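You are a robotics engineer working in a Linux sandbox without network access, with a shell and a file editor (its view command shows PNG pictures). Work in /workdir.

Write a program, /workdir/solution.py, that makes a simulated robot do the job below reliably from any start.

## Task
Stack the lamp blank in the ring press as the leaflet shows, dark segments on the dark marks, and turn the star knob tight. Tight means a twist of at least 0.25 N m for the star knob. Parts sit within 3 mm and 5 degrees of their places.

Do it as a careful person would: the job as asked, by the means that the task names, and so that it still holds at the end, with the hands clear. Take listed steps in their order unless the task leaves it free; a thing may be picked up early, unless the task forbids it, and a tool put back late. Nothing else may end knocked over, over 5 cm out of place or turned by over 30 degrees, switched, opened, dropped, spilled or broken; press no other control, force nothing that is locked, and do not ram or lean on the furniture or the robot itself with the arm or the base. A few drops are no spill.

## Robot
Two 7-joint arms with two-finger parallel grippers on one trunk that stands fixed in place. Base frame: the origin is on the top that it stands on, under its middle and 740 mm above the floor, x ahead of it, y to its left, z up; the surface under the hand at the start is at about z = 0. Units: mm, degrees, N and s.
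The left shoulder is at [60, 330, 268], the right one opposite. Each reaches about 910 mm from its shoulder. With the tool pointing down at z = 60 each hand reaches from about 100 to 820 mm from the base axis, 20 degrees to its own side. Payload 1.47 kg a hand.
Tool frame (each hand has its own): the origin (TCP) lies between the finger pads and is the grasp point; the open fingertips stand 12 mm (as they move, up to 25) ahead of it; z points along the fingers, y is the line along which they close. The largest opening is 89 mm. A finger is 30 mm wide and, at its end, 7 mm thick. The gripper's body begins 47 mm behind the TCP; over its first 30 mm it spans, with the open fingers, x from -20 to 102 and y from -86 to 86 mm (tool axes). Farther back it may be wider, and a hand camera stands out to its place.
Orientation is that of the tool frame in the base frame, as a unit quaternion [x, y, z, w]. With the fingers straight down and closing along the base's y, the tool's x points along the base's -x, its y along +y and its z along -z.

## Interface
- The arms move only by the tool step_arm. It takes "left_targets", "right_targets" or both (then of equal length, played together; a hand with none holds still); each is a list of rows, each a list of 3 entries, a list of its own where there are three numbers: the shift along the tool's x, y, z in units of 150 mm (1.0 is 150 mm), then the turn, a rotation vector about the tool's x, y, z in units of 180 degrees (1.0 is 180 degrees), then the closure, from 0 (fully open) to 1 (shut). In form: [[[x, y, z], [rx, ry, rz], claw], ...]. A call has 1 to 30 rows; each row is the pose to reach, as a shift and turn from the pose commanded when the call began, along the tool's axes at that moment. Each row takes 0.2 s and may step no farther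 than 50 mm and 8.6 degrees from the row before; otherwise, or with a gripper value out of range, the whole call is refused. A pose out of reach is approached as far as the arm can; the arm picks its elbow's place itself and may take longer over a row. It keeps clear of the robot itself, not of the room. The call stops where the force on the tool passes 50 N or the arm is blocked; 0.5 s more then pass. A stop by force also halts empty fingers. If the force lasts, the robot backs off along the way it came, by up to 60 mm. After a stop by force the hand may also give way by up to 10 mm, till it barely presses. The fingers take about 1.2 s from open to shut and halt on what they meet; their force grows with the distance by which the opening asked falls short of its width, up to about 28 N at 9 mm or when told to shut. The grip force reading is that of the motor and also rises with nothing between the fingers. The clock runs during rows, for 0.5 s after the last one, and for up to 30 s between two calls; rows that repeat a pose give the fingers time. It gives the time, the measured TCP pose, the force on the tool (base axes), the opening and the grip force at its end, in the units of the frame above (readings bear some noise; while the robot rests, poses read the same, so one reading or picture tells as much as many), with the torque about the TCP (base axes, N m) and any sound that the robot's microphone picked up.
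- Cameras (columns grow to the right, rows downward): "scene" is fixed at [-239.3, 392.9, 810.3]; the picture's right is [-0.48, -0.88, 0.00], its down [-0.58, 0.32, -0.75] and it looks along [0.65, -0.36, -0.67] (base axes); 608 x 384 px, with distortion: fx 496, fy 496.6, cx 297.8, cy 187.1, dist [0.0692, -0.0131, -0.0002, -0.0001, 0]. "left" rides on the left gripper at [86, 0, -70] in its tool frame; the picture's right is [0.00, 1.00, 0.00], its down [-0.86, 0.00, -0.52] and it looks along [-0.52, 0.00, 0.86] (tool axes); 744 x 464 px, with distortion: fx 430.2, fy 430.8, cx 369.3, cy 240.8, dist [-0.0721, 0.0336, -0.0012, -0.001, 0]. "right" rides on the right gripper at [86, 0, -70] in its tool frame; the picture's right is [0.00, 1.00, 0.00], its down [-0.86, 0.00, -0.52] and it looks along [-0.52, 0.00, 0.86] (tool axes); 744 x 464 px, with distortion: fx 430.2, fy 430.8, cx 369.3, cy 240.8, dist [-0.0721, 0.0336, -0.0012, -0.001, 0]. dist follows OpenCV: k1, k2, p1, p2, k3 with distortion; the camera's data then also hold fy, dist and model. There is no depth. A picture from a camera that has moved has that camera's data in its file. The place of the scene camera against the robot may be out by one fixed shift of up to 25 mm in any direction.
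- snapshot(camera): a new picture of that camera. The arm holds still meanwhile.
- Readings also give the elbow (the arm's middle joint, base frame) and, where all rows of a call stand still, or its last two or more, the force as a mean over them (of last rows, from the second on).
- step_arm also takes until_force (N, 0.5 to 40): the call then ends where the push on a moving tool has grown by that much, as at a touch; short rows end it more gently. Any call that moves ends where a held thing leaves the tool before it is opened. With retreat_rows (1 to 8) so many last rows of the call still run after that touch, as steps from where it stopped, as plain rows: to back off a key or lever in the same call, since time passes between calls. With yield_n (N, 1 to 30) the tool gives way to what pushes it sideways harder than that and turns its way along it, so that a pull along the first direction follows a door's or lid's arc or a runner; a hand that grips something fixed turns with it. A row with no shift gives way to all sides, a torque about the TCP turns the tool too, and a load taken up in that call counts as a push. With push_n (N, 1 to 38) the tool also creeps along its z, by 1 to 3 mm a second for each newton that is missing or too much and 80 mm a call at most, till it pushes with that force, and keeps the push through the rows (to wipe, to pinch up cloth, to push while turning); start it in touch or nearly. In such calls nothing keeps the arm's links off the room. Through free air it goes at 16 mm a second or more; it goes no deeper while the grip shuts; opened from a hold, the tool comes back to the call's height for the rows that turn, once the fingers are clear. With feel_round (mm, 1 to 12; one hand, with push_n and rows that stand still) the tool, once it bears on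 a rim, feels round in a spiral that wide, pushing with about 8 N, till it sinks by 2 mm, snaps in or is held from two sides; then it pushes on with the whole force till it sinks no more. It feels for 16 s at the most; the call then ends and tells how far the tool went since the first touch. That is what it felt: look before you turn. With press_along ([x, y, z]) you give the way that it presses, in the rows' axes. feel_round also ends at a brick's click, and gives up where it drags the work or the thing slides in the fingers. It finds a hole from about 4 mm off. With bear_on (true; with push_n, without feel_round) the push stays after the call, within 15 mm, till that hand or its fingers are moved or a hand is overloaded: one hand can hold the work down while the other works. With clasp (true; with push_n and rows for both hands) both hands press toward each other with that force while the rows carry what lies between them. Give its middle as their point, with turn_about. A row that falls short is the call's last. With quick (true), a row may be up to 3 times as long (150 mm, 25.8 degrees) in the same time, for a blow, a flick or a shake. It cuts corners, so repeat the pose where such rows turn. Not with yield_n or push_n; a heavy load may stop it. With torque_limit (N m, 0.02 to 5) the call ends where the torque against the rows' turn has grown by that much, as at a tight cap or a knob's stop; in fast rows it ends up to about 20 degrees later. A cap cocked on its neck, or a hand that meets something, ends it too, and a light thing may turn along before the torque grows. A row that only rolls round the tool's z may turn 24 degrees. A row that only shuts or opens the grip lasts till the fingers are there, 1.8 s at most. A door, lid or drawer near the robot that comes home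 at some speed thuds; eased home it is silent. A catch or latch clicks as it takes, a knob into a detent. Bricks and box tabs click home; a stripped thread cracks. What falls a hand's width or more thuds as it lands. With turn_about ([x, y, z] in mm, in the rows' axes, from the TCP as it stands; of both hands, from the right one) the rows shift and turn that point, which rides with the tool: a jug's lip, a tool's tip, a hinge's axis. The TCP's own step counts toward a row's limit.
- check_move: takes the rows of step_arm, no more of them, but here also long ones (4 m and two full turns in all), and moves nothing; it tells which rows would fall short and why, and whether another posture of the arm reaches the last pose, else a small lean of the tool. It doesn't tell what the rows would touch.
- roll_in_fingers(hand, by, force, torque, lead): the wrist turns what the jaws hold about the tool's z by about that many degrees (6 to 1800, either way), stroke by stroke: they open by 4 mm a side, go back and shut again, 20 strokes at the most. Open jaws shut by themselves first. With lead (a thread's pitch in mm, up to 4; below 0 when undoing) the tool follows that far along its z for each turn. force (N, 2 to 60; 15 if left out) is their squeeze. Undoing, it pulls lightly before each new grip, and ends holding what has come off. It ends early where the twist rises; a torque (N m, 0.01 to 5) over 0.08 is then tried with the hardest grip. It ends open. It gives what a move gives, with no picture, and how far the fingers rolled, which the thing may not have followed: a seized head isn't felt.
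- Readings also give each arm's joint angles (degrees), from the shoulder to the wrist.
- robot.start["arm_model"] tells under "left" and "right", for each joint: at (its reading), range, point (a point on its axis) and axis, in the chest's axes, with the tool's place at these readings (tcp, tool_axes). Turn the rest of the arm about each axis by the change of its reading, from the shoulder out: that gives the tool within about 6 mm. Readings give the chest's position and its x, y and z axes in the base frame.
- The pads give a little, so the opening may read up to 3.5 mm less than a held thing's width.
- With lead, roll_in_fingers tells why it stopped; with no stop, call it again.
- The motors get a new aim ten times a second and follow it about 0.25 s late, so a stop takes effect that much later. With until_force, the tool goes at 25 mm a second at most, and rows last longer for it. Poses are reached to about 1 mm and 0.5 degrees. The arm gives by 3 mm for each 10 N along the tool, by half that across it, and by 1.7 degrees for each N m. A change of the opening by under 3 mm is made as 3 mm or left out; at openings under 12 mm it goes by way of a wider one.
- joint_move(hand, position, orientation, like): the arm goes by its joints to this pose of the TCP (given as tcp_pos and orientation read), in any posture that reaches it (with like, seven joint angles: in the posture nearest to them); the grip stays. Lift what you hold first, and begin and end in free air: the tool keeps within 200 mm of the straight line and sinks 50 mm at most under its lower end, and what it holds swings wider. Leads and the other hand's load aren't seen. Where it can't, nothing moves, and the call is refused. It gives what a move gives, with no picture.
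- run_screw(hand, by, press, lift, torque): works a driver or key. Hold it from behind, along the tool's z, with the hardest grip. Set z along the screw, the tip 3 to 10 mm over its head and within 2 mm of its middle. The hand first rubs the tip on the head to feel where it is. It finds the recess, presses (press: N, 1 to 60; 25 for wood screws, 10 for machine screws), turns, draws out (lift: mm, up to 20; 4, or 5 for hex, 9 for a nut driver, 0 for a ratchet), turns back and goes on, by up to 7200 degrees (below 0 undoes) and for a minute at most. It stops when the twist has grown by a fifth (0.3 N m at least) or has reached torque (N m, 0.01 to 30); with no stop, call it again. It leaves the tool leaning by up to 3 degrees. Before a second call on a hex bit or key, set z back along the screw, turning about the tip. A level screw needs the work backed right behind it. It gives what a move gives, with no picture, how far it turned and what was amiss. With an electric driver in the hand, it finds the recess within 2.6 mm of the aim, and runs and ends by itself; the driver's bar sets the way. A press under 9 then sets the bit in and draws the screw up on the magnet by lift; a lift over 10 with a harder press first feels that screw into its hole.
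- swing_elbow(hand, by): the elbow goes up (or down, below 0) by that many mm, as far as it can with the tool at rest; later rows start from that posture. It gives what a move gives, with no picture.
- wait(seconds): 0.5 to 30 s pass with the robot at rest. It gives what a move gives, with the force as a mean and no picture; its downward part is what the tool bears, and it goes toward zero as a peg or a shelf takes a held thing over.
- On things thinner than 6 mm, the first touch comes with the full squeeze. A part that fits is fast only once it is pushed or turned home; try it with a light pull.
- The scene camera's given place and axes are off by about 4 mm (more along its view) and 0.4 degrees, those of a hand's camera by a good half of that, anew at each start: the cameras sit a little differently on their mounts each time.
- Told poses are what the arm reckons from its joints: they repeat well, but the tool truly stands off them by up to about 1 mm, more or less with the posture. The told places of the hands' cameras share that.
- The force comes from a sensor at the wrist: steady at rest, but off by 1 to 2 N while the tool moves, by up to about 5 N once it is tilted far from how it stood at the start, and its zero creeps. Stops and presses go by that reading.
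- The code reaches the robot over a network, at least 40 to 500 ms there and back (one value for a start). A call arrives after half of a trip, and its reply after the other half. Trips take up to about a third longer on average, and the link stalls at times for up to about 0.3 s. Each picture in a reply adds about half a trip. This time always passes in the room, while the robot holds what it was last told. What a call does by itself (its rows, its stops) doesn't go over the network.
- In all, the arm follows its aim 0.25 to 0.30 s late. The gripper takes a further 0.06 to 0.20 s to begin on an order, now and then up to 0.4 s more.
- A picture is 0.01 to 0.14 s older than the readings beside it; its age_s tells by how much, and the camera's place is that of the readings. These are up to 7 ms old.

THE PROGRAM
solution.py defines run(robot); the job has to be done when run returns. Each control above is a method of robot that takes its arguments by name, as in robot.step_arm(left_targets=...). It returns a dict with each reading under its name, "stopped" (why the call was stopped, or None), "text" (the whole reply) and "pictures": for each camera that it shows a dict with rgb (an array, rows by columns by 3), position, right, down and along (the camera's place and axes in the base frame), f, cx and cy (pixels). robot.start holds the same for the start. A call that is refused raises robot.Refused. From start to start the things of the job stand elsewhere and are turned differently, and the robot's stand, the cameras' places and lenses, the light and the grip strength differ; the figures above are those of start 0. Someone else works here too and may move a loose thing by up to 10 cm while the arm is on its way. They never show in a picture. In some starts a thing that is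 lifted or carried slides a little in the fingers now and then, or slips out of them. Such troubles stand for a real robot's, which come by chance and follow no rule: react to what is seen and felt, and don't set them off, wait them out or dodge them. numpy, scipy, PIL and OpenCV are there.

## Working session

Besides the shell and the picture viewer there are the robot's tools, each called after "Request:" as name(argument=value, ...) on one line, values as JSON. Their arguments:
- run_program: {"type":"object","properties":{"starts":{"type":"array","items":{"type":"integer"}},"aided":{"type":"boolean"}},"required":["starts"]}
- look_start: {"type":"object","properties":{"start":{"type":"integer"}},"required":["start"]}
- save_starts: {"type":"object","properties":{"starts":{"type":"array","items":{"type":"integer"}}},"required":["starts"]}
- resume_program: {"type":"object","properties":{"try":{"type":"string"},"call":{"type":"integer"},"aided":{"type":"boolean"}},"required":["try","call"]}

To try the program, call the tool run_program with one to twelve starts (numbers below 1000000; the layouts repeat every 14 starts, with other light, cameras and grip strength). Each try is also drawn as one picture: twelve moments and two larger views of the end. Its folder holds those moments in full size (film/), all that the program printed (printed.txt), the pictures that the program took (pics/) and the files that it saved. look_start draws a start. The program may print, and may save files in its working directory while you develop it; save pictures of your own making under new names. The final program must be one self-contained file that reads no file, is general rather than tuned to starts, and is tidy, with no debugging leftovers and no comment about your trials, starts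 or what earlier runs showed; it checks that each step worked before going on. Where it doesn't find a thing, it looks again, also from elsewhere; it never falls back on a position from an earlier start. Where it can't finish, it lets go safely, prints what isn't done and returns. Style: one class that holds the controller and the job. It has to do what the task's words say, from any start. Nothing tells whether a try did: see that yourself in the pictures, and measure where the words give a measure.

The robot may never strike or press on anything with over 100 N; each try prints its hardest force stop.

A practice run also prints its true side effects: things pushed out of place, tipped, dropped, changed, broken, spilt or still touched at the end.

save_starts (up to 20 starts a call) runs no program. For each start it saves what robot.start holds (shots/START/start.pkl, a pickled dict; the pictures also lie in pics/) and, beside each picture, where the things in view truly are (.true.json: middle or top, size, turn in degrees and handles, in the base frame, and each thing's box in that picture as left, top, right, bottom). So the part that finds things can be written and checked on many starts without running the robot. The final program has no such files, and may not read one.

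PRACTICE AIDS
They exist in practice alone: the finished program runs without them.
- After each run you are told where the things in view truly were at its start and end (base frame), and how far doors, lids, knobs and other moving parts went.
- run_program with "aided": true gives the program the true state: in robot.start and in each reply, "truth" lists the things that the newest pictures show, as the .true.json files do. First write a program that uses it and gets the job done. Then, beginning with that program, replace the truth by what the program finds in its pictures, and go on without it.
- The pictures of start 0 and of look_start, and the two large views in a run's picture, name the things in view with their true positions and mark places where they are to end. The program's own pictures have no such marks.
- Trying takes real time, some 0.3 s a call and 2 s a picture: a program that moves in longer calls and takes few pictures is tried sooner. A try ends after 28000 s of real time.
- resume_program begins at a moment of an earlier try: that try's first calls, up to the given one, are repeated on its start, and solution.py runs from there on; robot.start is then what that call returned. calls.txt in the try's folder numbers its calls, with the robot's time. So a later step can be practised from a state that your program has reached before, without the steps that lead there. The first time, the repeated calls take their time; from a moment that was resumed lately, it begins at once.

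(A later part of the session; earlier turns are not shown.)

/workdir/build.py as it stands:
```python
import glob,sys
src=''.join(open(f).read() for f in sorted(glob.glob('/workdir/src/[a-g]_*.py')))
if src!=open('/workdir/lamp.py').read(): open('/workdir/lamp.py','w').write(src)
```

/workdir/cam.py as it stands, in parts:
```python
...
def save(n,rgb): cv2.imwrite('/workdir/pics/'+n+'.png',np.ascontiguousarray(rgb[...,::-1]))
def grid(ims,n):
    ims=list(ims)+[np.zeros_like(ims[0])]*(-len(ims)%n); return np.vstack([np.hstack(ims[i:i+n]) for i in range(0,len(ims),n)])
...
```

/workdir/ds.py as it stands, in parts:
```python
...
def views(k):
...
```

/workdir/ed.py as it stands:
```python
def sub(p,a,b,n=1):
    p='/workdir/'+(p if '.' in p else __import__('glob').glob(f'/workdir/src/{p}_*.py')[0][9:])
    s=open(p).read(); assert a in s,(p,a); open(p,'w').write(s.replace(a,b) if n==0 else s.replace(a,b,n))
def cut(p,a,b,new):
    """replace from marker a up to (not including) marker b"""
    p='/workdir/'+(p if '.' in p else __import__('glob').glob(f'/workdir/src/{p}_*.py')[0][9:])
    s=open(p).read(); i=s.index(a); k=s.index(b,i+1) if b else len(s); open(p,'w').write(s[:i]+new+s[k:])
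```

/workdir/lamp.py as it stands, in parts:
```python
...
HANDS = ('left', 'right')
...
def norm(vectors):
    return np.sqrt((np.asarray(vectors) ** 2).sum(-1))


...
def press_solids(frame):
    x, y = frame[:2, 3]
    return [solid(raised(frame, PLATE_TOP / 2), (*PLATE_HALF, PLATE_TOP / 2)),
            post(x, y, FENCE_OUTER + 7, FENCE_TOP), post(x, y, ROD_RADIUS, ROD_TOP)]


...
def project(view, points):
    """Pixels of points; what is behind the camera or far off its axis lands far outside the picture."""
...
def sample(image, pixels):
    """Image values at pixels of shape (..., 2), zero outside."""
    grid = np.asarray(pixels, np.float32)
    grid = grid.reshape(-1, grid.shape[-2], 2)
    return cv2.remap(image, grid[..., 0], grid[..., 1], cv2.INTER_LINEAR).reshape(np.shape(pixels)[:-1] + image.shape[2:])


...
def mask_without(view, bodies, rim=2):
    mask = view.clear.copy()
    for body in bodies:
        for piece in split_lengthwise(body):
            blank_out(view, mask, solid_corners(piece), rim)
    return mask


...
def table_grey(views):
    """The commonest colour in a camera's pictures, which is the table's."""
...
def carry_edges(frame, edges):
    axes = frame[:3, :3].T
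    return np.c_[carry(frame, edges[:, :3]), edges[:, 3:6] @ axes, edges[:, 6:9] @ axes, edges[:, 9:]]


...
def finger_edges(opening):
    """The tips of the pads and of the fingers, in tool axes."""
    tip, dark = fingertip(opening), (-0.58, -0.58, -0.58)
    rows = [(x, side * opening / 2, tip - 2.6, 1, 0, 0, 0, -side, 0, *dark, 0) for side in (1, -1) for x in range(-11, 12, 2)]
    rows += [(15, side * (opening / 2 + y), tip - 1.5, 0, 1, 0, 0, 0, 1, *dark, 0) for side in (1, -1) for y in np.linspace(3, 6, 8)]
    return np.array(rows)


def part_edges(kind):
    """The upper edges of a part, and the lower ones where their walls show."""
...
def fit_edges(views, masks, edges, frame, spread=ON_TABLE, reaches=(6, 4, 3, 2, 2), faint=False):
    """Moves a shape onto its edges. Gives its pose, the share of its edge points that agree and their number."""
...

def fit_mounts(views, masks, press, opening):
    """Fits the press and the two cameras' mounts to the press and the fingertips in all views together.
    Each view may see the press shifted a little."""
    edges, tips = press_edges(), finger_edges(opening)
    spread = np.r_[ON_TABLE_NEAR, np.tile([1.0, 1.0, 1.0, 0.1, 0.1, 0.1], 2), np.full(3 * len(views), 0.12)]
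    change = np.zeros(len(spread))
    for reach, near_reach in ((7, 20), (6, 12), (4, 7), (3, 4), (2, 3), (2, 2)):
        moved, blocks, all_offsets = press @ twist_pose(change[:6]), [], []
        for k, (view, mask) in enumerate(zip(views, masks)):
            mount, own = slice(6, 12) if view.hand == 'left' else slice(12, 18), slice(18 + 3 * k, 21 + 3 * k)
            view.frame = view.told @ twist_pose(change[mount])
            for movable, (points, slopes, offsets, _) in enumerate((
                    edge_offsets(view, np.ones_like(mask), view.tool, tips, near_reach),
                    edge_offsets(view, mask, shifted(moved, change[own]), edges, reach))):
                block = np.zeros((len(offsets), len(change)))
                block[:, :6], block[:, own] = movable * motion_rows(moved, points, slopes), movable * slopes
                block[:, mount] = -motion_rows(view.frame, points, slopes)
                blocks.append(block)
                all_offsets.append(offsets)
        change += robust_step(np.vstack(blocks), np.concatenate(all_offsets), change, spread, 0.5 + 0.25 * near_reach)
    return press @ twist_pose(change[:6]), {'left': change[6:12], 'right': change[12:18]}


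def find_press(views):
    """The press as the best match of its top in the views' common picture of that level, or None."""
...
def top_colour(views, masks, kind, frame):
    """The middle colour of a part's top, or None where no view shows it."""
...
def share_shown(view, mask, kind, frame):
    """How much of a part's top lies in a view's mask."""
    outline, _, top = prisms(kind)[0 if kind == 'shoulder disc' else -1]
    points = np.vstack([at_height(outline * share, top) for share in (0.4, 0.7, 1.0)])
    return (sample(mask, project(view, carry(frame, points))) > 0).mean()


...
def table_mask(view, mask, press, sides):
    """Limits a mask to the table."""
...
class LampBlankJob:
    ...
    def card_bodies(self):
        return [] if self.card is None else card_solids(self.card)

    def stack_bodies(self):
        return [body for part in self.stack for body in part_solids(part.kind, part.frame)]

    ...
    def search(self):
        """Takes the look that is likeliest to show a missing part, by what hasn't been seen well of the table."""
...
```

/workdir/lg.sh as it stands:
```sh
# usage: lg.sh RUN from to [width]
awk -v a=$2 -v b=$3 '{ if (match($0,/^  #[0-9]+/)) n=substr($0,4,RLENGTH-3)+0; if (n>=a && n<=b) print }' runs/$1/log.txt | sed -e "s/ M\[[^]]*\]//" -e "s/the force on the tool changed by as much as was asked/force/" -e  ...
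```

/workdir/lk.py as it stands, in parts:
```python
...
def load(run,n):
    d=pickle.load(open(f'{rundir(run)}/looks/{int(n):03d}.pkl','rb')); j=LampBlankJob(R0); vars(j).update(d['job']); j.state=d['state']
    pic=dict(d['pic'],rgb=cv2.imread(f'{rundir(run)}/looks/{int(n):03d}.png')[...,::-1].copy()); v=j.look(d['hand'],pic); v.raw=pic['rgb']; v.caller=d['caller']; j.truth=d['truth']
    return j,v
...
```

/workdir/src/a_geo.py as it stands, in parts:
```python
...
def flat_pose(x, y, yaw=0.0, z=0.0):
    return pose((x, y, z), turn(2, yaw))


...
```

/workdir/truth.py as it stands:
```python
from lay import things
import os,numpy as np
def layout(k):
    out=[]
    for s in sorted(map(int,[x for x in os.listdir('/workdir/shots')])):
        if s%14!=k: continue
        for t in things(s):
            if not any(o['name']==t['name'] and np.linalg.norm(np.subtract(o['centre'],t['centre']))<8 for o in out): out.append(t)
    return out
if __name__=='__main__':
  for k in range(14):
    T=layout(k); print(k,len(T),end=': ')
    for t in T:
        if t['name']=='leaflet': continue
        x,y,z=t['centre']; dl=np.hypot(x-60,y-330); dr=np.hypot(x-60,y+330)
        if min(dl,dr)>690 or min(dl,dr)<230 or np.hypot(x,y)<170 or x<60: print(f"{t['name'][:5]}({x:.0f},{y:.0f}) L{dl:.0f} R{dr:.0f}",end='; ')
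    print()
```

View /workdir/pics/a.png

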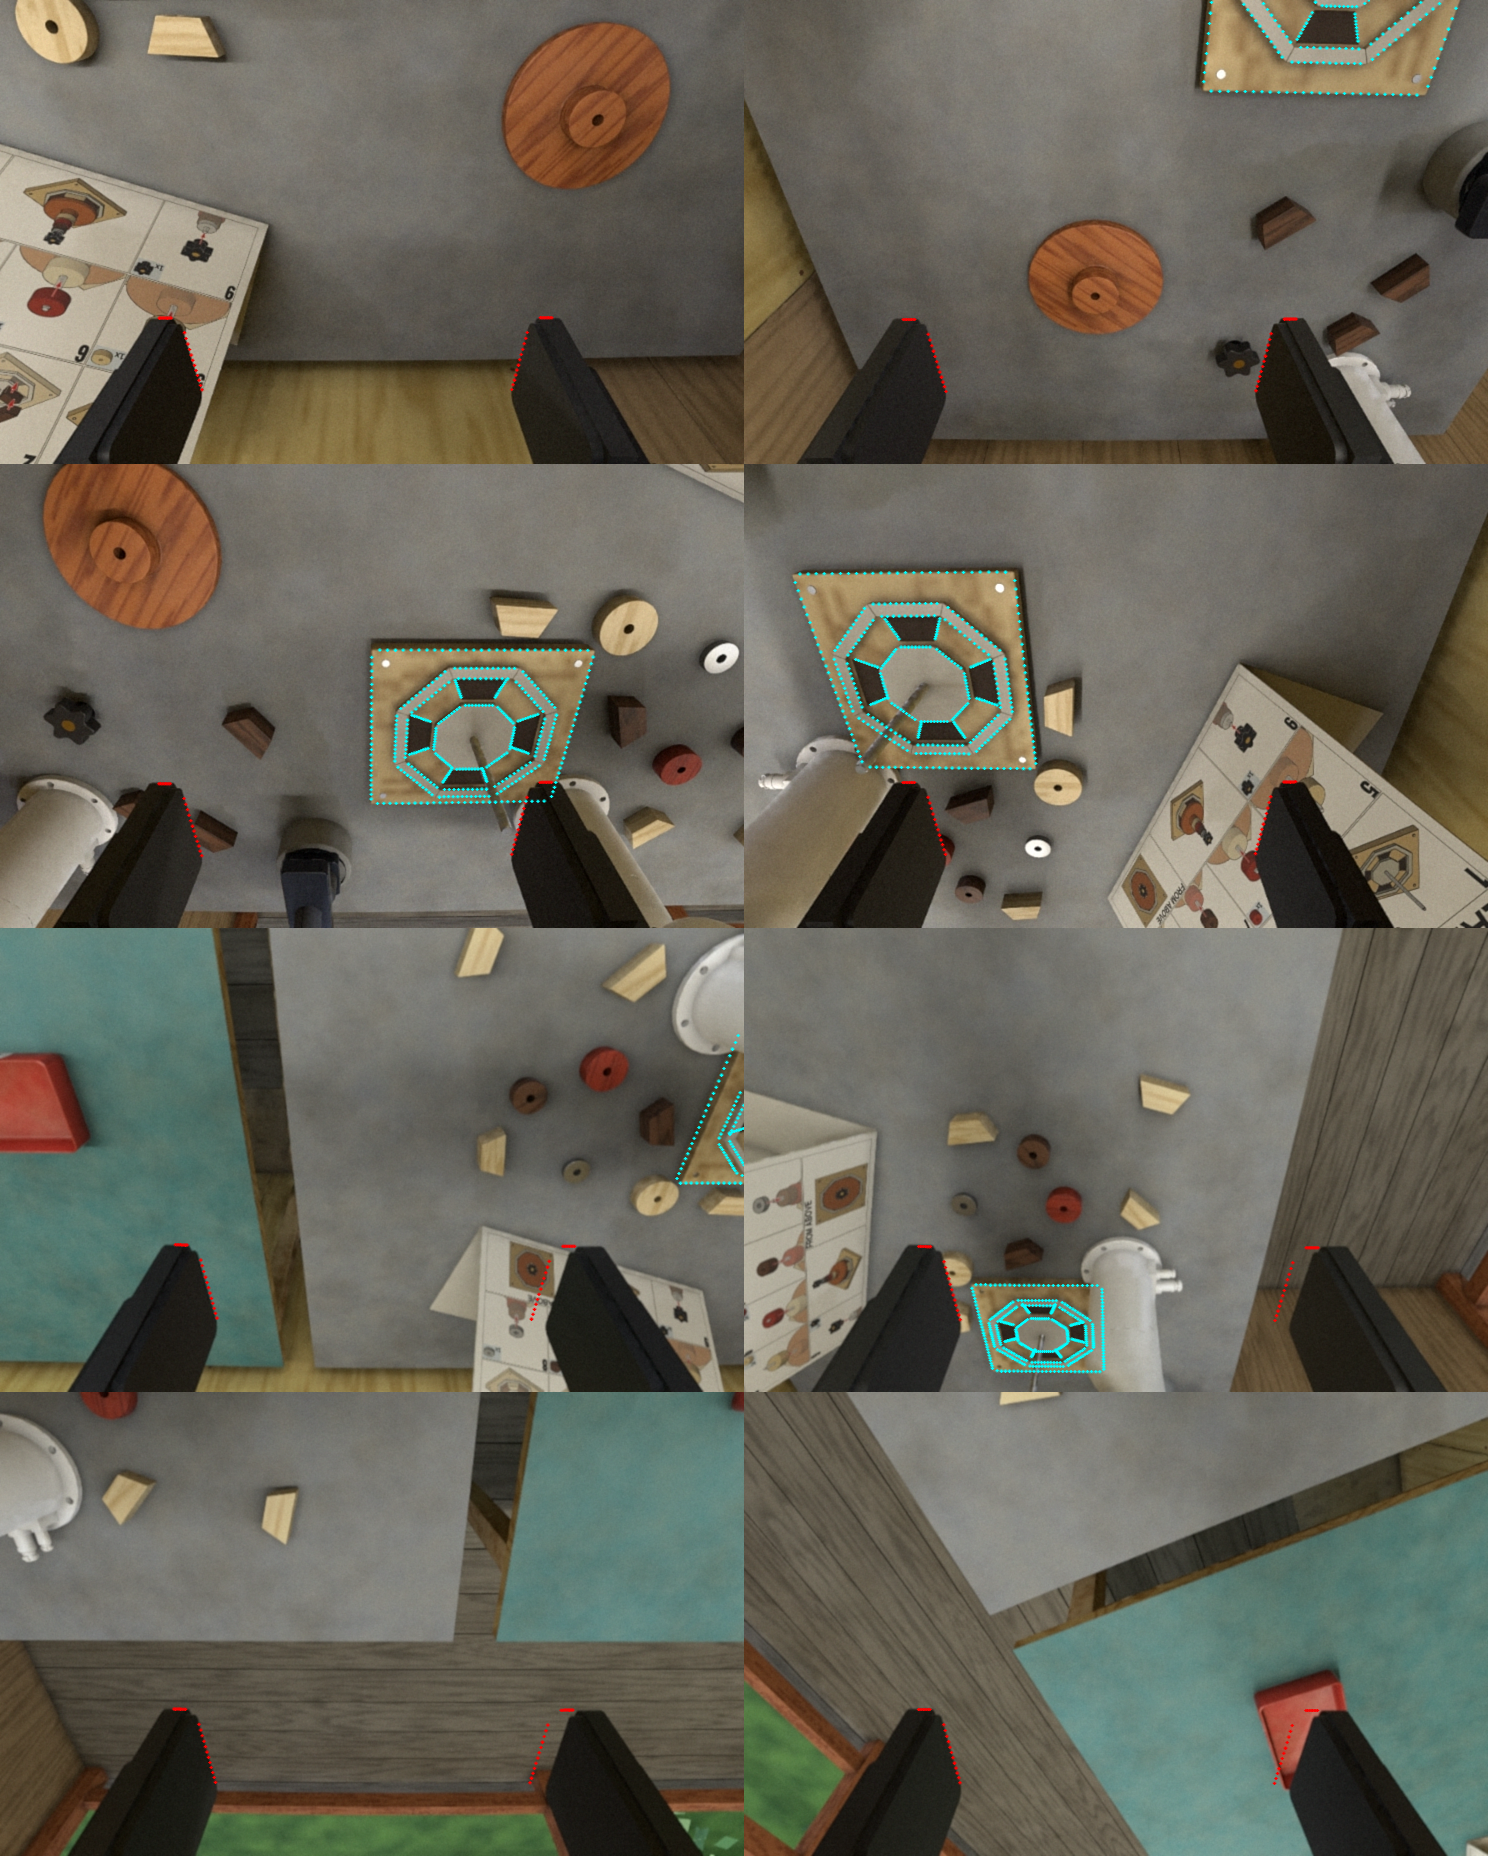

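```bash
cd /workdir && cat > /tmp/e3.py <<'EOF'
from ed import *
sub('c','''def fit_mounts(views, masks, press, opening):''','''def mount_shift(views, opening):
    """The shift of a camera on its mount that best puts the fingertips' edges where its views step from dark to light."""
    shade, view = np.mean([np.log(view.rgb.mean(-1) + 0.05) for view in views], 0), views[0]
    tips = carry_edges(view.tool, finger_edges(opening))
    lines = np.arange(-9, 9.1, 0.4), np.arange(-9, 9.1, 0.6), np.arange(-18, 18.1, 1.0)
    shifts = np.stack(np.meshgrid(*lines), -1).reshape(-1, 3)
    scores = []
    for some in np.array_split(shifts @ view.told[:3, :3].T, 8):
        inner, outer = (sample(shade, project(view, tips[:, :3] + side * tips[:, 6:9] - some[:, None])) for side in (-0.7, 0.7))
        scores.append(np.minimum(outer - inner, 0.9).mean(1))
    return shifts[np.concatenate(scores).argmax()]


def fit_mounts(views, masks, press, opening):''')
sub('c','''    for reach, near_reach in ((7, 20), (6, 12), (4, 7), (3, 4), (2, 3), (2, 2)):
''','''    change[6:9], change[12:15] = (mount_shift([view for view in views if view.hand == hand], opening) for hand in HANDS)
    for reach, near_reach in ((9, 7), (7, 6), (5, 5), (3, 4), (2, 3), (2, 2)):
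''')
sub('c','0.5 + 0.25 * near_reach)','0.5 + 0.4 * reach)')
EOF
PYTHONPATH=. python3 /tmp/e3.py && cat > t24.py <<'EOF'
from lk import *
import lamp,time
from truth import layout
PRESS={}
def survey_views(d):
    V=[]
    for n in (1,3,5,7,8,10,12,14):
        j,v=load(d,n); V.append(v)
    for h in HANDS:
        g=table_grey([v for v in V if v.hand==h])
        for v in V:
            if v.hand==h: v.rgb/=g
    return j,V
if __name__=='__main__':
  for d in sorted(glob.glob('runs/02[469]_*')+glob.glob('runs/03*')):
    if not os.path.exists(d+'/looks/014.pkl') or not os.path.exists(d+'/looks/001.pkl'): continue
    s=pickle.load(open(sorted(glob.glob(d+'/states/*.pkl'))[0],'rb')); j,V=survey_views(d)
    sh=[mount_shift([v for v in V if v.hand==h],88.9) for h in HANDS]
    P=find_press(V); M=[mask_without(v,press_solids(P)[2:]) for v in V]; P,m=fit_mounts(V,M,P,88.9)
    T=layout(int(d.split('start')[1])%14); errs=[]
    masks=[mask_without(v,press_solids(P),3) for v in V]
    for p in s['loose']:
        t=min(T,key=lambda t:norm(np.array(t['centre'][:2])-p.frame[:2,3]))
        f,share,c=fit_edges(V,masks,part_edges(p.kind),p.frame,reaches=(5,4,3,2,2))
        errs.append(f[:2,3]-t['centre'][:2])
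    errs=np.array(errs)
    print(d[5:],sh[0],m['left'],'|',sh[1],m['right'],P[:3,3],'err',np.median(errs,0),np.median(norm(errs)).round(1),'was',norm(m['left']-s['mounts']['left']).round(1),norm(m['right']-s['mounts']['right']).round(1))
EOF
python3 t24.py
```

```text
024_start0 [ 1.4 -1.8 -3. ] [ 0.62 -1.15 -2.63  0.2   0.43  0.1 ] | [ 1.  -0.6  0. ] [ 0.5  -1.13 -0.48 -0.13  0.21 -0.01] [459.3   53.57  -0.86] err [-1.11 -1.26] 1.7 was 0.1 0.0
024_start2 [-0.2  0.6 -4. ] [-0.18  0.58 -4.26 -0.    0.05  0.08] | [ 0.6  0.6 -7. ] [-0.07  0.43 -6.55 -0.17  0.18 -0.19] [215.88  80.16  -0.6 ] err [ 0.23 -1.02] 1.3 was 0.0 0.0
024_start4 [-0.6  1.8  1. ] [ 0.12  1.88  1.73 -0.22 -0.18  0.21] | [ 1. -0. -1.] [ 0.69 -0.06 -0.91 -0.19  0.14  0.06] [460.73  55.78   0.05] err [0.42 0.58] 1.0 was 0.1 0.1
024_start5 [ 3.8  2.4 -4. ] [ 3.62  2.69 -3.82  0.02  0.15 -0.09] | [ 4.2 -0.  -2. ] [ 3.59 -0.28 -1.76 -0.16  0.23 -0.04] [410.41  54.06   0.78] err [ 0.03 -0.41] 1.2 was 0.2 0.2
024_start7 [-1.4  0.6 -1. ] [-0.94  0.36 -0.67 -0.24 -0.    0.23] | [-0.6 -0.   1. ] [-0.81 -0.12  1.21 -0.05 -0.03  0.08] [440.58 -55.29  -0.21] err [ 0.76 -0.27] 1.2 was 0.1 0.2
024_start9 [1.4 1.8 1. ] [ 1.48  1.8   0.73 -0.07  0.14  0.03] | [ 0.2 -0.6  2. ] [ 0.68 -0.82  1.86 -0.11 -0.27 -0.01] [460.72  54.87   0.03] err [0.55 0.27] 0.9 was 0.1 0.1
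026_start29 [ 1.8  1.2 -3. ] [ 1.08  1.12 -3.18 -0.09  0.13 -0.07] | [-1. -0.  2.] [-1.24 -0.72  1.61 -0.32  0.05  0.03] [ 193.55 -191.08   -1.36] err [-0.77 -0.48] 1.3 was 0.2 0.1
026_start30 [ 1.8 -0.  -1. ] [ 1.8  -0.07 -1.22 -0.14  0.08 -0.01] | [ 0.2 -1.8 -3. ] [-0.34 -1.78 -3.56  0.11  0.22 -0.2 ] [214.37  81.29  -0.16] err [-1.31 -0.01] 1.5 was 0.1 0.2
026_start36 [ 2.6 -1.8 -2. ] [ 2.36 -2.14 -1.99 -0.28  0.12  0.08] | [0.6 1.8 1. ] [-0.    1.73  0.81 -0.26  0.14 -0.08] [194.48 209.88  -0.4 ] err [-0.32 -0.19] 0.9 was 0.2 0.1
026_start37 [ 0.2 -2.4 -6. ] [ 0.33 -3.07 -6.84 -0.22 -0.03 -0.05] | [-0.2 -2.4 -1. ] [-0.28 -3.33 -1.61 -0.36  0.03  0.04] [459.45  55.37  -1.39] err [-1.09  0.56] 1.2 was 0.3 0.3
026_start38 [-1.4  1.2 -3. ] [-1.12  1.29 -3.02 -0.02 -0.07 -0.18] | [-1.  -1.8  0. ] [-1.2  -1.95  0.61 -0.25  0.11  0.1 ] [460.45  54.87  -0.56] err [0.01 0.2 ] 0.8 was 0.2 0.1
026_start39 [0.6 1.2 2. ] [ 0.25  0.66  0.87 -0.2   0.23 -0.02] | [-0.2 -0.   4. ] [-0.07 -0.76  3.7  -0.39  0.06  0.06] [460.66  55.69   1.  ] err [0.31 1.11] 1.5 was 0.3 0.3
029_start42 [-0.2  1.8  2. ] [-0.09  2.03  2.44 -0.07  0.02  0.22] | [-0.6 -0.6  2. ] [-0.26 -0.9   1.67 -0.14 -0.11  0.28] [460.03  54.45  -2.04] err [-0.68 -0.4 ] 1.2 was 0.0 0.0
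029_start43 [ 3.8 -1.2 -2. ] [ 2.88 -0.79 -3.15  0.21  0.34  0.03] | [-3.4 -0.   4. ] [-3.55  0.32  4.09  0.   -0.01 -0.26] [ 192.4  -192.06    1.34] err [-2.15 -0.97] 3.5 was 0.2 5.7
029_start44 [-0.2 -1.2  0. ] [-0.95 -1.49 -0.42 -0.21  0.24 -0.41] | [-1. -0. -2.] [-1.08 -0.43 -2.99 -0.19 -0.08 -0.11] [215.33  81.01  -2.02] err [ 0.01 -0.25] 1.1 was 0.2 0.1
029_start49 [ 2.2 -2.4  0. ] [ 1.92 -2.01  0.74 -0.02  0.13 -0.21] | [ 0.6 -0.  -5. ] [ 0.42 -0.35 -4.37 -0.35 -0.    0.15] [440.33 -55.75  -0.2 ] err [ 0.82 -0.74] 1.3 was 0.1 0.1
029_start50 [ 0.6 -0.6 -6. ] [ 1.11 -1.17 -6.02 -0.17 -0.13  0.14] | [-0.2 -0.  -2. ] [-0.16  0.06 -1.42 -0.17  0.07  0.21] [195.61 209.54   0.86] err [ 0.1  -0.57] 1.1 was 0.0 0.0
029_start53 [ 0.6 -0.  -3. ] [ 0.91 -0.27 -2.74 -0.21 -0.14  0.17] | [-1.4  2.4  2. ] [-0.84  2.04  1.32 -0.05 -0.22  0.07] [460.07  55.01   0.06] err [-0.17  0.18] 0.9 was 0.0 0.0
```

```bash
cd /workdir && cat > t25.py <<'EOF'
import sys,glob,re,numpy as np
H={'dark':13,'pale':13,'shou':18,'larg':10,'midd':10,'smal':10,'wash':4.5,'star':15}
E=[]
for pat in sys.argv[1:]:
  for d in sorted(glob.glob(f'runs/{pat}*')):
    kind=None; out=[]
    for l in open(d+'/log.txt'):
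        m=re.match(r'  #(\d+)',l)
        if m: n=m[1]
        m=re.match(r'pick\(plan\[(\w+) (\w+).* lean(\S+) w(\S+)',l)
        if m: hand,kind,lean=m[1],m[2][:4],m[3]
        m=re.match(r' fit_hold change (.*) world \((\S+),(\S+),(\S+) y\S+ t(\S+)\) true \[(.*)\] yaw\S+ tilt(\S+)',l)
        if m:
            w=np.array(m.group(2,3,4),float)+(0,0,H[kind]); t=np.array(m[6].split(','),float); e=w-t
            if np.linalg.norm(e)>40: continue
            E.append(e)
            if np.linalg.norm(e)>4 or abs(float(m[5])-float(m[7]))>2.5: out.append(f'#{n} {hand[0]}{kind}{lean} e{e.round().astype(int).tolist()} t{m[5]}/{m[7]}'+('?' if m[1]=='None' else ''))
    print(d[5:],'; '.join(out)[:900])
E=np.array(E); print(len(E),np.median(E,0),np.percentile(np.abs(E),[50,90,98],axis=0).round(1))
EOF
python3 t25.py 024 026 029
```

```text
024_start0 
024_start2 
024_start4 
024_start5 #221 rpale38 e[0, 1, -2] t0.0/4; #223 rpale38 e[1, 0, -1] t0.1/4
024_start7 
024_start9 #111 ldark38 e[0, 1, 0] t0.1/4?
026_start29 #205 rdark38 e[-3, 0, -20] t0.4/91; #212 rdark38 e[-1, 2, -19] t0.1/91
026_start30 
026_start36 
026_start37 #28 rdark36 e[-3, 1, -4] t1.2/0; #30 rdark36 e[-1, 0, -4] t0.3/1; #77 rdark36 e[-2, 0, -4] t4.5/0; #85 rdark36 e[0, -2, -4] t0.3/4; #114 ldark38 e[0, -1, 0] t0.1/5; #119 ldark38 e[-1, 0, 1] t0.1/5; #159 lpale36 e[-1, 0, -2] t0.2/3
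026_start38 
026_start39 #78 ldark36 e[1, 0, -1] t0.0/3
029_start42 #42 rdark36 e[-3, 0, -3] t0.2/1; #492 lstar0 e[-1, 3, -3] t0.0/1
029_start43 #126 rdark0 e[-12, -12, -10] t7.9/0; #133 rdark0 e[1, -14, -13] t0.3/8; #147 rdark36 e[0, -2, -10] t1.0/0; #152 rdark36 e[-1, -2, -11] t0.3/1; #174 rdark48 e[2, -2, -3] t3.7/0; #181 rdark48 e[-2, 0, -3] t0.1/4; #264 rpale36 e[0, 1, 12] t5.5/0; #266 rpale36 e[1, 1, 12] t0.1/6; #307 rpale36 e[-4, 1, -14] t5.8/0; #319 rpale36 e[1, -2, -14] t0.0/6; #326 rpale36 e[0, -2, -15] t0.2/6; #338 rpale36 e[0, -2, -11] t0.6/0; #342 rpale36 e[0, -2, -12] t0.3/0; #435 rpale45 e[-1, 2, -8] t0.7/1; #440 rpale45 e[-1, 1, -9] t3.4/3; #449 rpale45 e[-2, 1, -9] t3.6/8; #458 rpale45 e[-2, 2, -8] t3.5/10; #473 rpale45 e[0, -4, -11] t0.1/12
029_start44 
029_start49 #264 rpale36 e[1, 1, -3] t0.2/3; #266 rpale36 e[1, 1, -2] t0.2/3
029_start50 
029_start53 
541 [-0.1  0.  -1. ] [[ 0.4  0.4  1.2]
 [ 1.3  1.1  2.5]
 [ 2.1  2.  10.7]]
```

```bash
cd /workdir && bash lg.sh 029_start43 466 620 | grep -v "joint\|step_ \|look \|sight\|touch_down\|fit_hold\|carry_to" | cut -c1-140 | head -90
```

```text
 put_in -> None [91s]
=== state 477 stack 6 loose 7 unseen 1153
 plan -> plan[right pale segment(300.0,-600.0,0.0 y0.0) lean36 w30.0 play18 c97 spotNone]
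pick(plan[right pale segment(300.0,-600.0,0.0 y0.0) lean36 w30.0 play18 c97 spotNone]) real789
 suspect[[ 284.7 -456.8    0. ] 170] -> None
 forget[washer(284.7,-456.8,0.0 y0.0)] -> None
  upd small ring(174.6,-540.8,0.0 y-0.0) by 2.0 true [177.0, -542.0, 10.0] yaw127 tilt0
  upd pale segment(305.9,-596.2,-0.0 y-2.3) by 7.0 true [303.0, -595.0, 13.0] yaw-2 tilt0
  new middle ring(233.4,-479.1,0.0 y-0.0) true [234.0, -483.0, 10.0] yaw179 tilt0
 pick -> True [14s]
put_in() real803
 seat_segment[(146.6,-142.6,31.1 y134.8) (150.9,-146.9,23.1 y134.8)] -> False [7s]
 seat_segment[(146.8,-142.8,31.1 y134.9) (151.0,-147.1,23.1 y134.9)] -> False [7s]
 seat_segment[(146.7,-143.0,30.9 y134.9) (151.0,-147.2,22.9 y134.9)] -> False [7s]
 put_in -> None [42s]
=== state 537 stack 6 loose 7 unseen 1447
 plan -> plan[right pale segment(0.0,-600.0,0.0 y0.0) lean36 w30.0 play18 c64 spotNone]
pick(plan[right pale segment(0.0,-600.0,0.0 y0.0) lean36 w30.0 play18 c64 spotNone]) real877
  upd pale segment(2.5,-600.6,0.0 y0.1) by 2.6 true [0.0, -600.0, 13.0] yaw0 tilt0
 pick -> True [9s]
put_in() real885
 seat_segment[(146.5,-142.7,31.1 y134.8) (150.7,-146.9,23.1 y134.8)] -> False [6s]
 seat_segment[(146.6,-142.6,31.1 y134.9) (150.8,-146.8,23.1 y134.9)] -> True [13s]
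 leave_seated[102.60 (152.0,-147.2,18.0 y135.2) False] -> True
 put_in -> None [39s]
=== state 571 stack 7 loose 6 unseen 1442
search() real925
  upd shoulder disc(396.2,147.5,-0.0 y1.0) by 6.3 true [399.0, 143.0, 18.0] yaw142 tilt0
  new dark segment(460.9,-61.2,0.0 y1.2) true [258.0, -189.0, 34.0] yaw0 tilt16
 search -> None [4s]
=== state 573 stack 7 loose 7 unseen 935
search() real929
 suspect[[ 138.7 -450.     0. ] 170] -> None
 forget[middle ring(138.7,-450.0,0.0 y-0.0)] -> None
  new washer(288.2,-452.2,0.0 y0.0) true [287.0, -453.0, 5.0] yaw175 tilt0
 search -> None [6s]
=== state 577 stack 7 loose 7 unseen 794
search() real934
  upd star knob(222.7,260.8,0.0 y6.4) by 10.6 true [217.0, 257.0, 15.0] yaw67 tilt0
 search -> None [35s]
=== state 583 stack 7 loose 7 unseen 593
search() real969
 search -> None [8s]
=== state 589 stack 7 loose 7 unseen 448
search() real977
 search -> None [5s]
=== state 592 stack 7 loose 7 unseen 359
search() real982
  upd star knob(214.3,255.8,-0.0 y6.2) by 9.8 true [217.0, 257.0, 15.0] yaw67 tilt0
 search -> None [4s]
=== state 595 stack 7 loose 7 unseen 312
search() real987
 search -> None [6s]
=== state 598 stack 7 loose 7 unseen 289
search() real992
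 search -> None [6s]
=== state 603 stack 7 loose 7 unseen 235
search() real998
  upd star knob(216.7,253.4,-0.0 y6.1) by 3.5 true [217.0, 257.0, 15.0] yaw67 tilt0
 search -> None [4s]
=== state 606 stack 7 loose 7 unseen 192
search() real1002
  upd washer(287.2,-453.2,0.0 y0.0) by 1.4 true [287.0, -453.0, 5.0] yaw175 tilt0
 search -> None [5s]
=== state 610 stack 7 loose 7 unseen 180
search() real1008
 search -> None [4s]
=== state 613 stack 7 loose 7 unseen 161
search() real1012
 search -> None [7s]
=== state 618 stack 7 loose 7 unseen 145
ABORT dev stuck
END stack 7 real 1019s
```

```bash
cd /workdir && ls runs/029_start43/looks | grep png | tail -14 | tr '\n' ' '; ls runs/029_start49/looks | grep png | tail -14 | tr '\n' ' '; python3 - <<'EOF'
from lk import *
ims=[]
for run,n in (('029_start43',573),('029_start43',577),('029_start49',404),('029_start49',407)):
    j,v=load(run,n); im=v.raw.copy(); cv2.putText(im,f'{run} {n}',(5,20),0,.6,(255,255,0),2); ims.append(im)
    if n==573: print(top_colour([v],[v.clear],'pale segment',flat_pose(460.9,-61.2,1.2)))
save('a',grid(ims,2))
EOF
```

```text
555.png 562.png 573.png 577.png 583.png 589.png 592.png 595.png 598.png 603.png 606.png 610.png 613.png 618.png 376.png 383.png 397.png 404.png 407.png 410.png 416.png 421.png 424.png 432.png 435.png 442.png 449.png 457.png [1.13 0.97 0.69]
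```

View /workdir/pics/a.png

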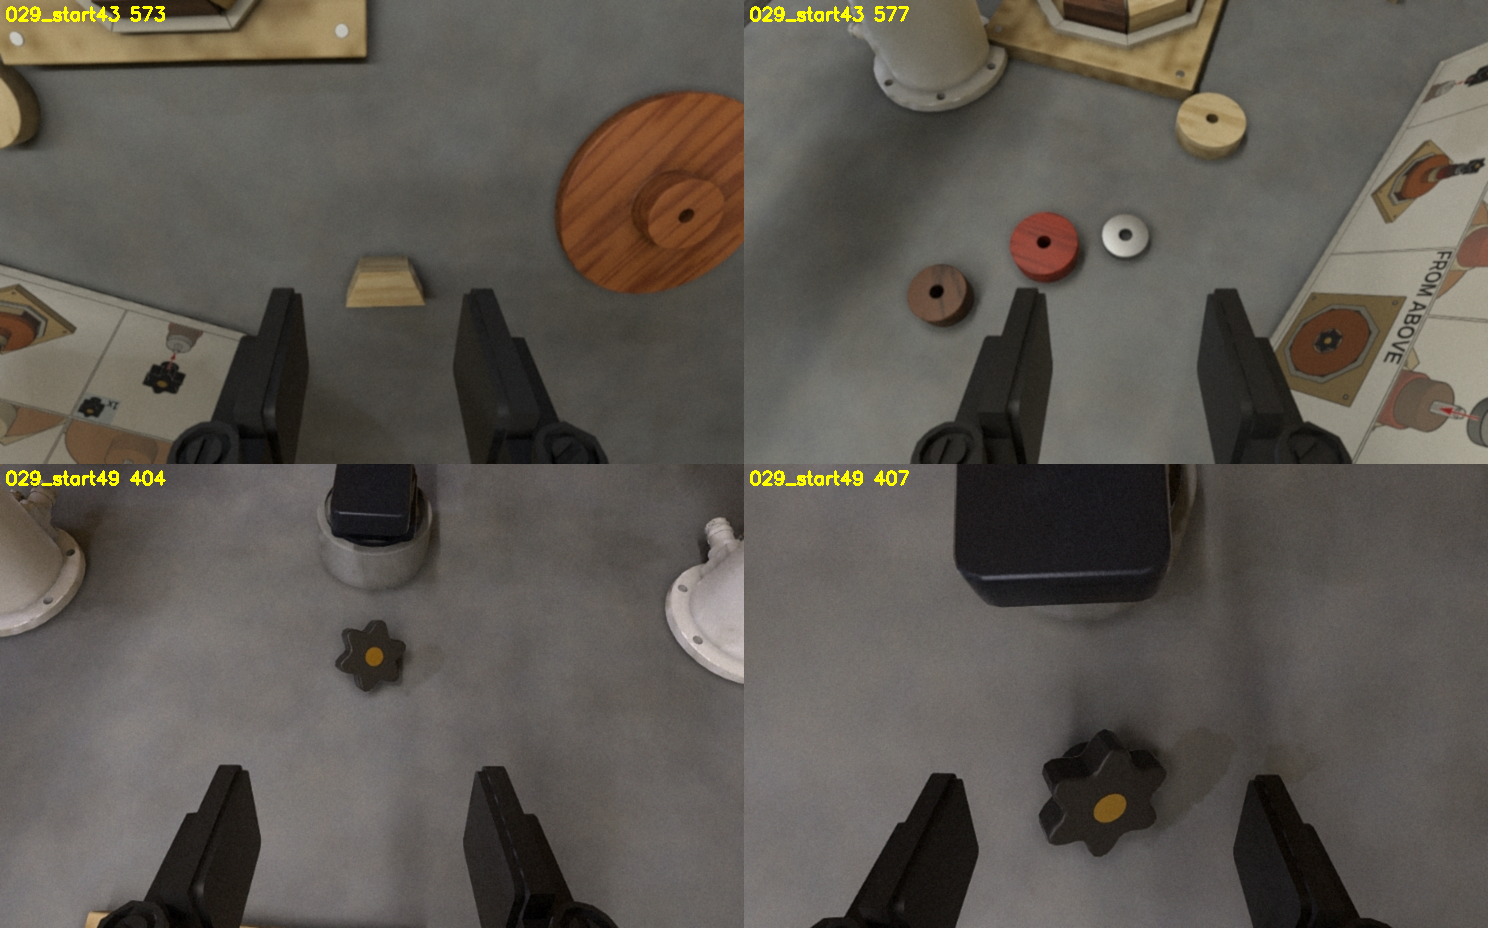

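```bash
cd /workdir
cat t19.py; python3 - <<'EOF'
import re,glob,collections
R=collections.defaultdict(list)
for f in glob.glob('/workdir/runs/02[469]_*/log.txt'):
    w=None; last=''
    for l in open(f):
        m=re.match(r'pick\(plan\[\w+ (\w+).* w(\S+)',l)
        if m: w=(m[1] if m[1] not in('dark','pale') else 'seg',float(m[2]))
        m=re.search(r' op([\d.]+) g([\d.]+)',l)
        if m: last=float(m[1])
        if 'by check_hold' in l: R[w].append(round(last-w[1],1))
for k,v in R.items(): v=sorted(v); print(k,len(v),v[:4],v[-3:])
EOF
```

```text
from lk import *
import sys
# for all pick looks: fit share and colour of each loose part in view
rows={}
for run in sys.argv[1:]:
  for d in glob.glob(f'/workdir/runs/{run}*'):
    for f in sorted(glob.glob(d+'/looks/*.pkl')):
        n=int(os.path.basename(f)[:3])
        if pickle.load(open(f,'rb'))['caller'] not in('pick','search'): continue
        j,v=load(d,n); m=table_mask(v,mask_without(v,press_solids(j.press)+j.stack_bodies()+j.card_bodies(),3),j.press,j.sides)
        for p in j.loose:
            if share_shown(v,m,p.kind,p.frame)>0.8 and norm(v.frame[:3,3]-p.frame[:3,3])<450:
                fr,sh,c=fit_edges([v],[m],part_edges(p.kind),p.frame,reaches=(11,8,5,4,3,2,2)); col=top_colour([v],[m],p.kind,fr)
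                if col is None: continue
                r,g,b=col; t=(col.mean(),(r-g)/(r+g+.08),(g-b)/(g+b+.08)); rows.setdefault(p.kind,[]).append((*t,sh))
                if not colour_fits(p.kind,col) or sh<0.58: print(d.split('/')[-1],n,p.kind,np.array(t),f'share {sh:.2f} d{norm(v.frame[:3,3]-p.frame[:3,3]):.0f}')
for k,r in rows.items(): r=np.array(r); print(k,len(r),r.min(0),r.max(0),KINDS[k].colour)
('seg', 30.0) 350 [-4.1, -4.1, -0.1, -0.1] [0.1, 0.1, 0.1]
('seg', 57.4) 28 [-0.7, -0.7, -0.7, -0.7] [-0.5, -0.4, -0.4]
('shoulder', 53.0) 26 [-2.6, -2.6, -1.9, -1.9] [-0.9, -0.9, -0.9]
('large', 58.0) 26 [-1.7, -1.7, -1.6, -1.6] [0.0, 0.0, 0.0]
('middle', 50.0) 25 [-1.6, -1.6, -1.2, -1.2] [0.0, 0.0, 0.0]
('small', 42.0) 24 [-1.2, -1.2, -1.2, -1.2] [-0.1, 0.1, 0.1]
('washer', 36.0) 24 [-1.2, -1.2, -0.8, -0.8] [0.0, 0.1, 0.1]
('star', 56.0) 26 [-0.6, -0.6, -0.6, -0.6] [-0.2, 0.2, 0.2]
('seg', 62.0) 12 [-0.9, -0.9, -0.9, -0.8] [-0.4, -0.4, -0.3]
```

```bash
cd /workdir && cat > t26.py <<'EOF'
from lk import *
import sys
NM={'dark s':'dark segment','pale s':'pale segment','should':'shoulder disc','large ':'large ring','middle':'middle ring','small ':'small ring','thick ':'washer','star k':'star knob'}
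rows={}
for run in sys.argv[1:]:
  for d in glob.glob(f'/workdir/runs/{run}*'):
    for f in sorted(glob.glob(d+'/looks/*.pkl')):
        n=int(os.path.basename(f)[:3])
        if pickle.load(open(f,'rb'))['caller'] not in('pick','search'): continue
        j,v=load(d,n); m=table_mask(v,mask_without(v,press_solids(j.press)+j.stack_bodies()+j.card_bodies(),3),j.press,j.sides)
        T=j.truth['things'] if isinstance(j.truth,dict) else j.truth
        for t in T or []:
            k=NM.get(t['name'][:6])
            if not k or t['tilt']>2 or t['centre'][2]>19: continue
            F=flat_pose(*t['centre'][:2],t['yaw']-90*('segm' in k))
            if share_shown(v,m,k,F)>0.8 and norm(v.frame[:3,3]-F[:3,3])<600:
                col=top_colour([v],[m],k,F)
                if col is None: continue
                r,g,b=col; rows.setdefault(k,[]).append((col.mean(),(r-g)/(r+g+.08),(g-b)/(g+b+.08)))
pickle.dump(rows,open('/tmp/cols.pkl','wb'))
for k,r in rows.items():
    r=np.array(r); r=np.c_[r,r[:,1]-0.6*r[:,2]]; print(k,len(r),*[np.percentile(c,[0,2,50,98,100]) for c in r.T])
EOF
python3 t26.py 024 026 029; grep -h "lies_at" runs/02[469]_*/log.txt | awk '{print $2,substr($3,6,3)}' | sort | uniq -c | tr '\n' ';'
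```

```text
dark segment 113 [0.18 0.28 0.52 0.69 0.74] [0.08 0.1  0.13 0.18 0.19] [0.05 0.06 0.09 0.19 0.22] [0.03 0.05 0.07 0.09 0.09]
star knob 24 [0.21 0.22 0.32 0.79 0.83] [0.   0.   0.02 0.05 0.05] [-0.01 -0.    0.03  0.07  0.08] [-0.   -0.    0.01  0.02  0.02]
pale segment 121 [0.78 0.92 1.36 1.71 1.81] [0.04 0.04 0.06 0.07 0.09] [0.07 0.1  0.13 0.16 0.18] [-0.03 -0.03 -0.02 -0.01  0.01]
middle ring 38 [0.42 0.46 0.74 1.02 1.02] [0.28 0.28 0.36 0.41 0.42] [0.04 0.04 0.09 0.15 0.16] [0.25 0.25 0.3  0.32 0.33]
large ring 37 [0.93 0.97 1.37 1.83 1.85] [0.04 0.04 0.05 0.07 0.07] [0.1  0.1  0.12 0.14 0.15] [-0.02 -0.02 -0.02 -0.01 -0.01]
small ring 35 [0.45 0.46 0.68 0.98 1.  ] [0.1  0.1  0.13 0.15 0.16] [0.06 0.06 0.1  0.13 0.13] [0.06 0.06 0.08 0.09 0.09]
washer 45 [0.77 0.79 1.08 2.19 2.19] [-0.02 -0.02  0.01  0.04  0.04] [-0.02 -0.02  0.02  0.09  0.09] [-0.02 -0.01 -0.    0.01  0.01]
shoulder disc 2 [0.62 0.62 0.7  0.78 0.78] [0.23 0.23 0.24 0.24 0.24] [0.21 0.21 0.21 0.21 0.21] [0.11 0.11 0.11 0.11 0.11]
      5 True 0.7;      9 True 0.8;     36 True 0.9;     28 True 1.0;
```

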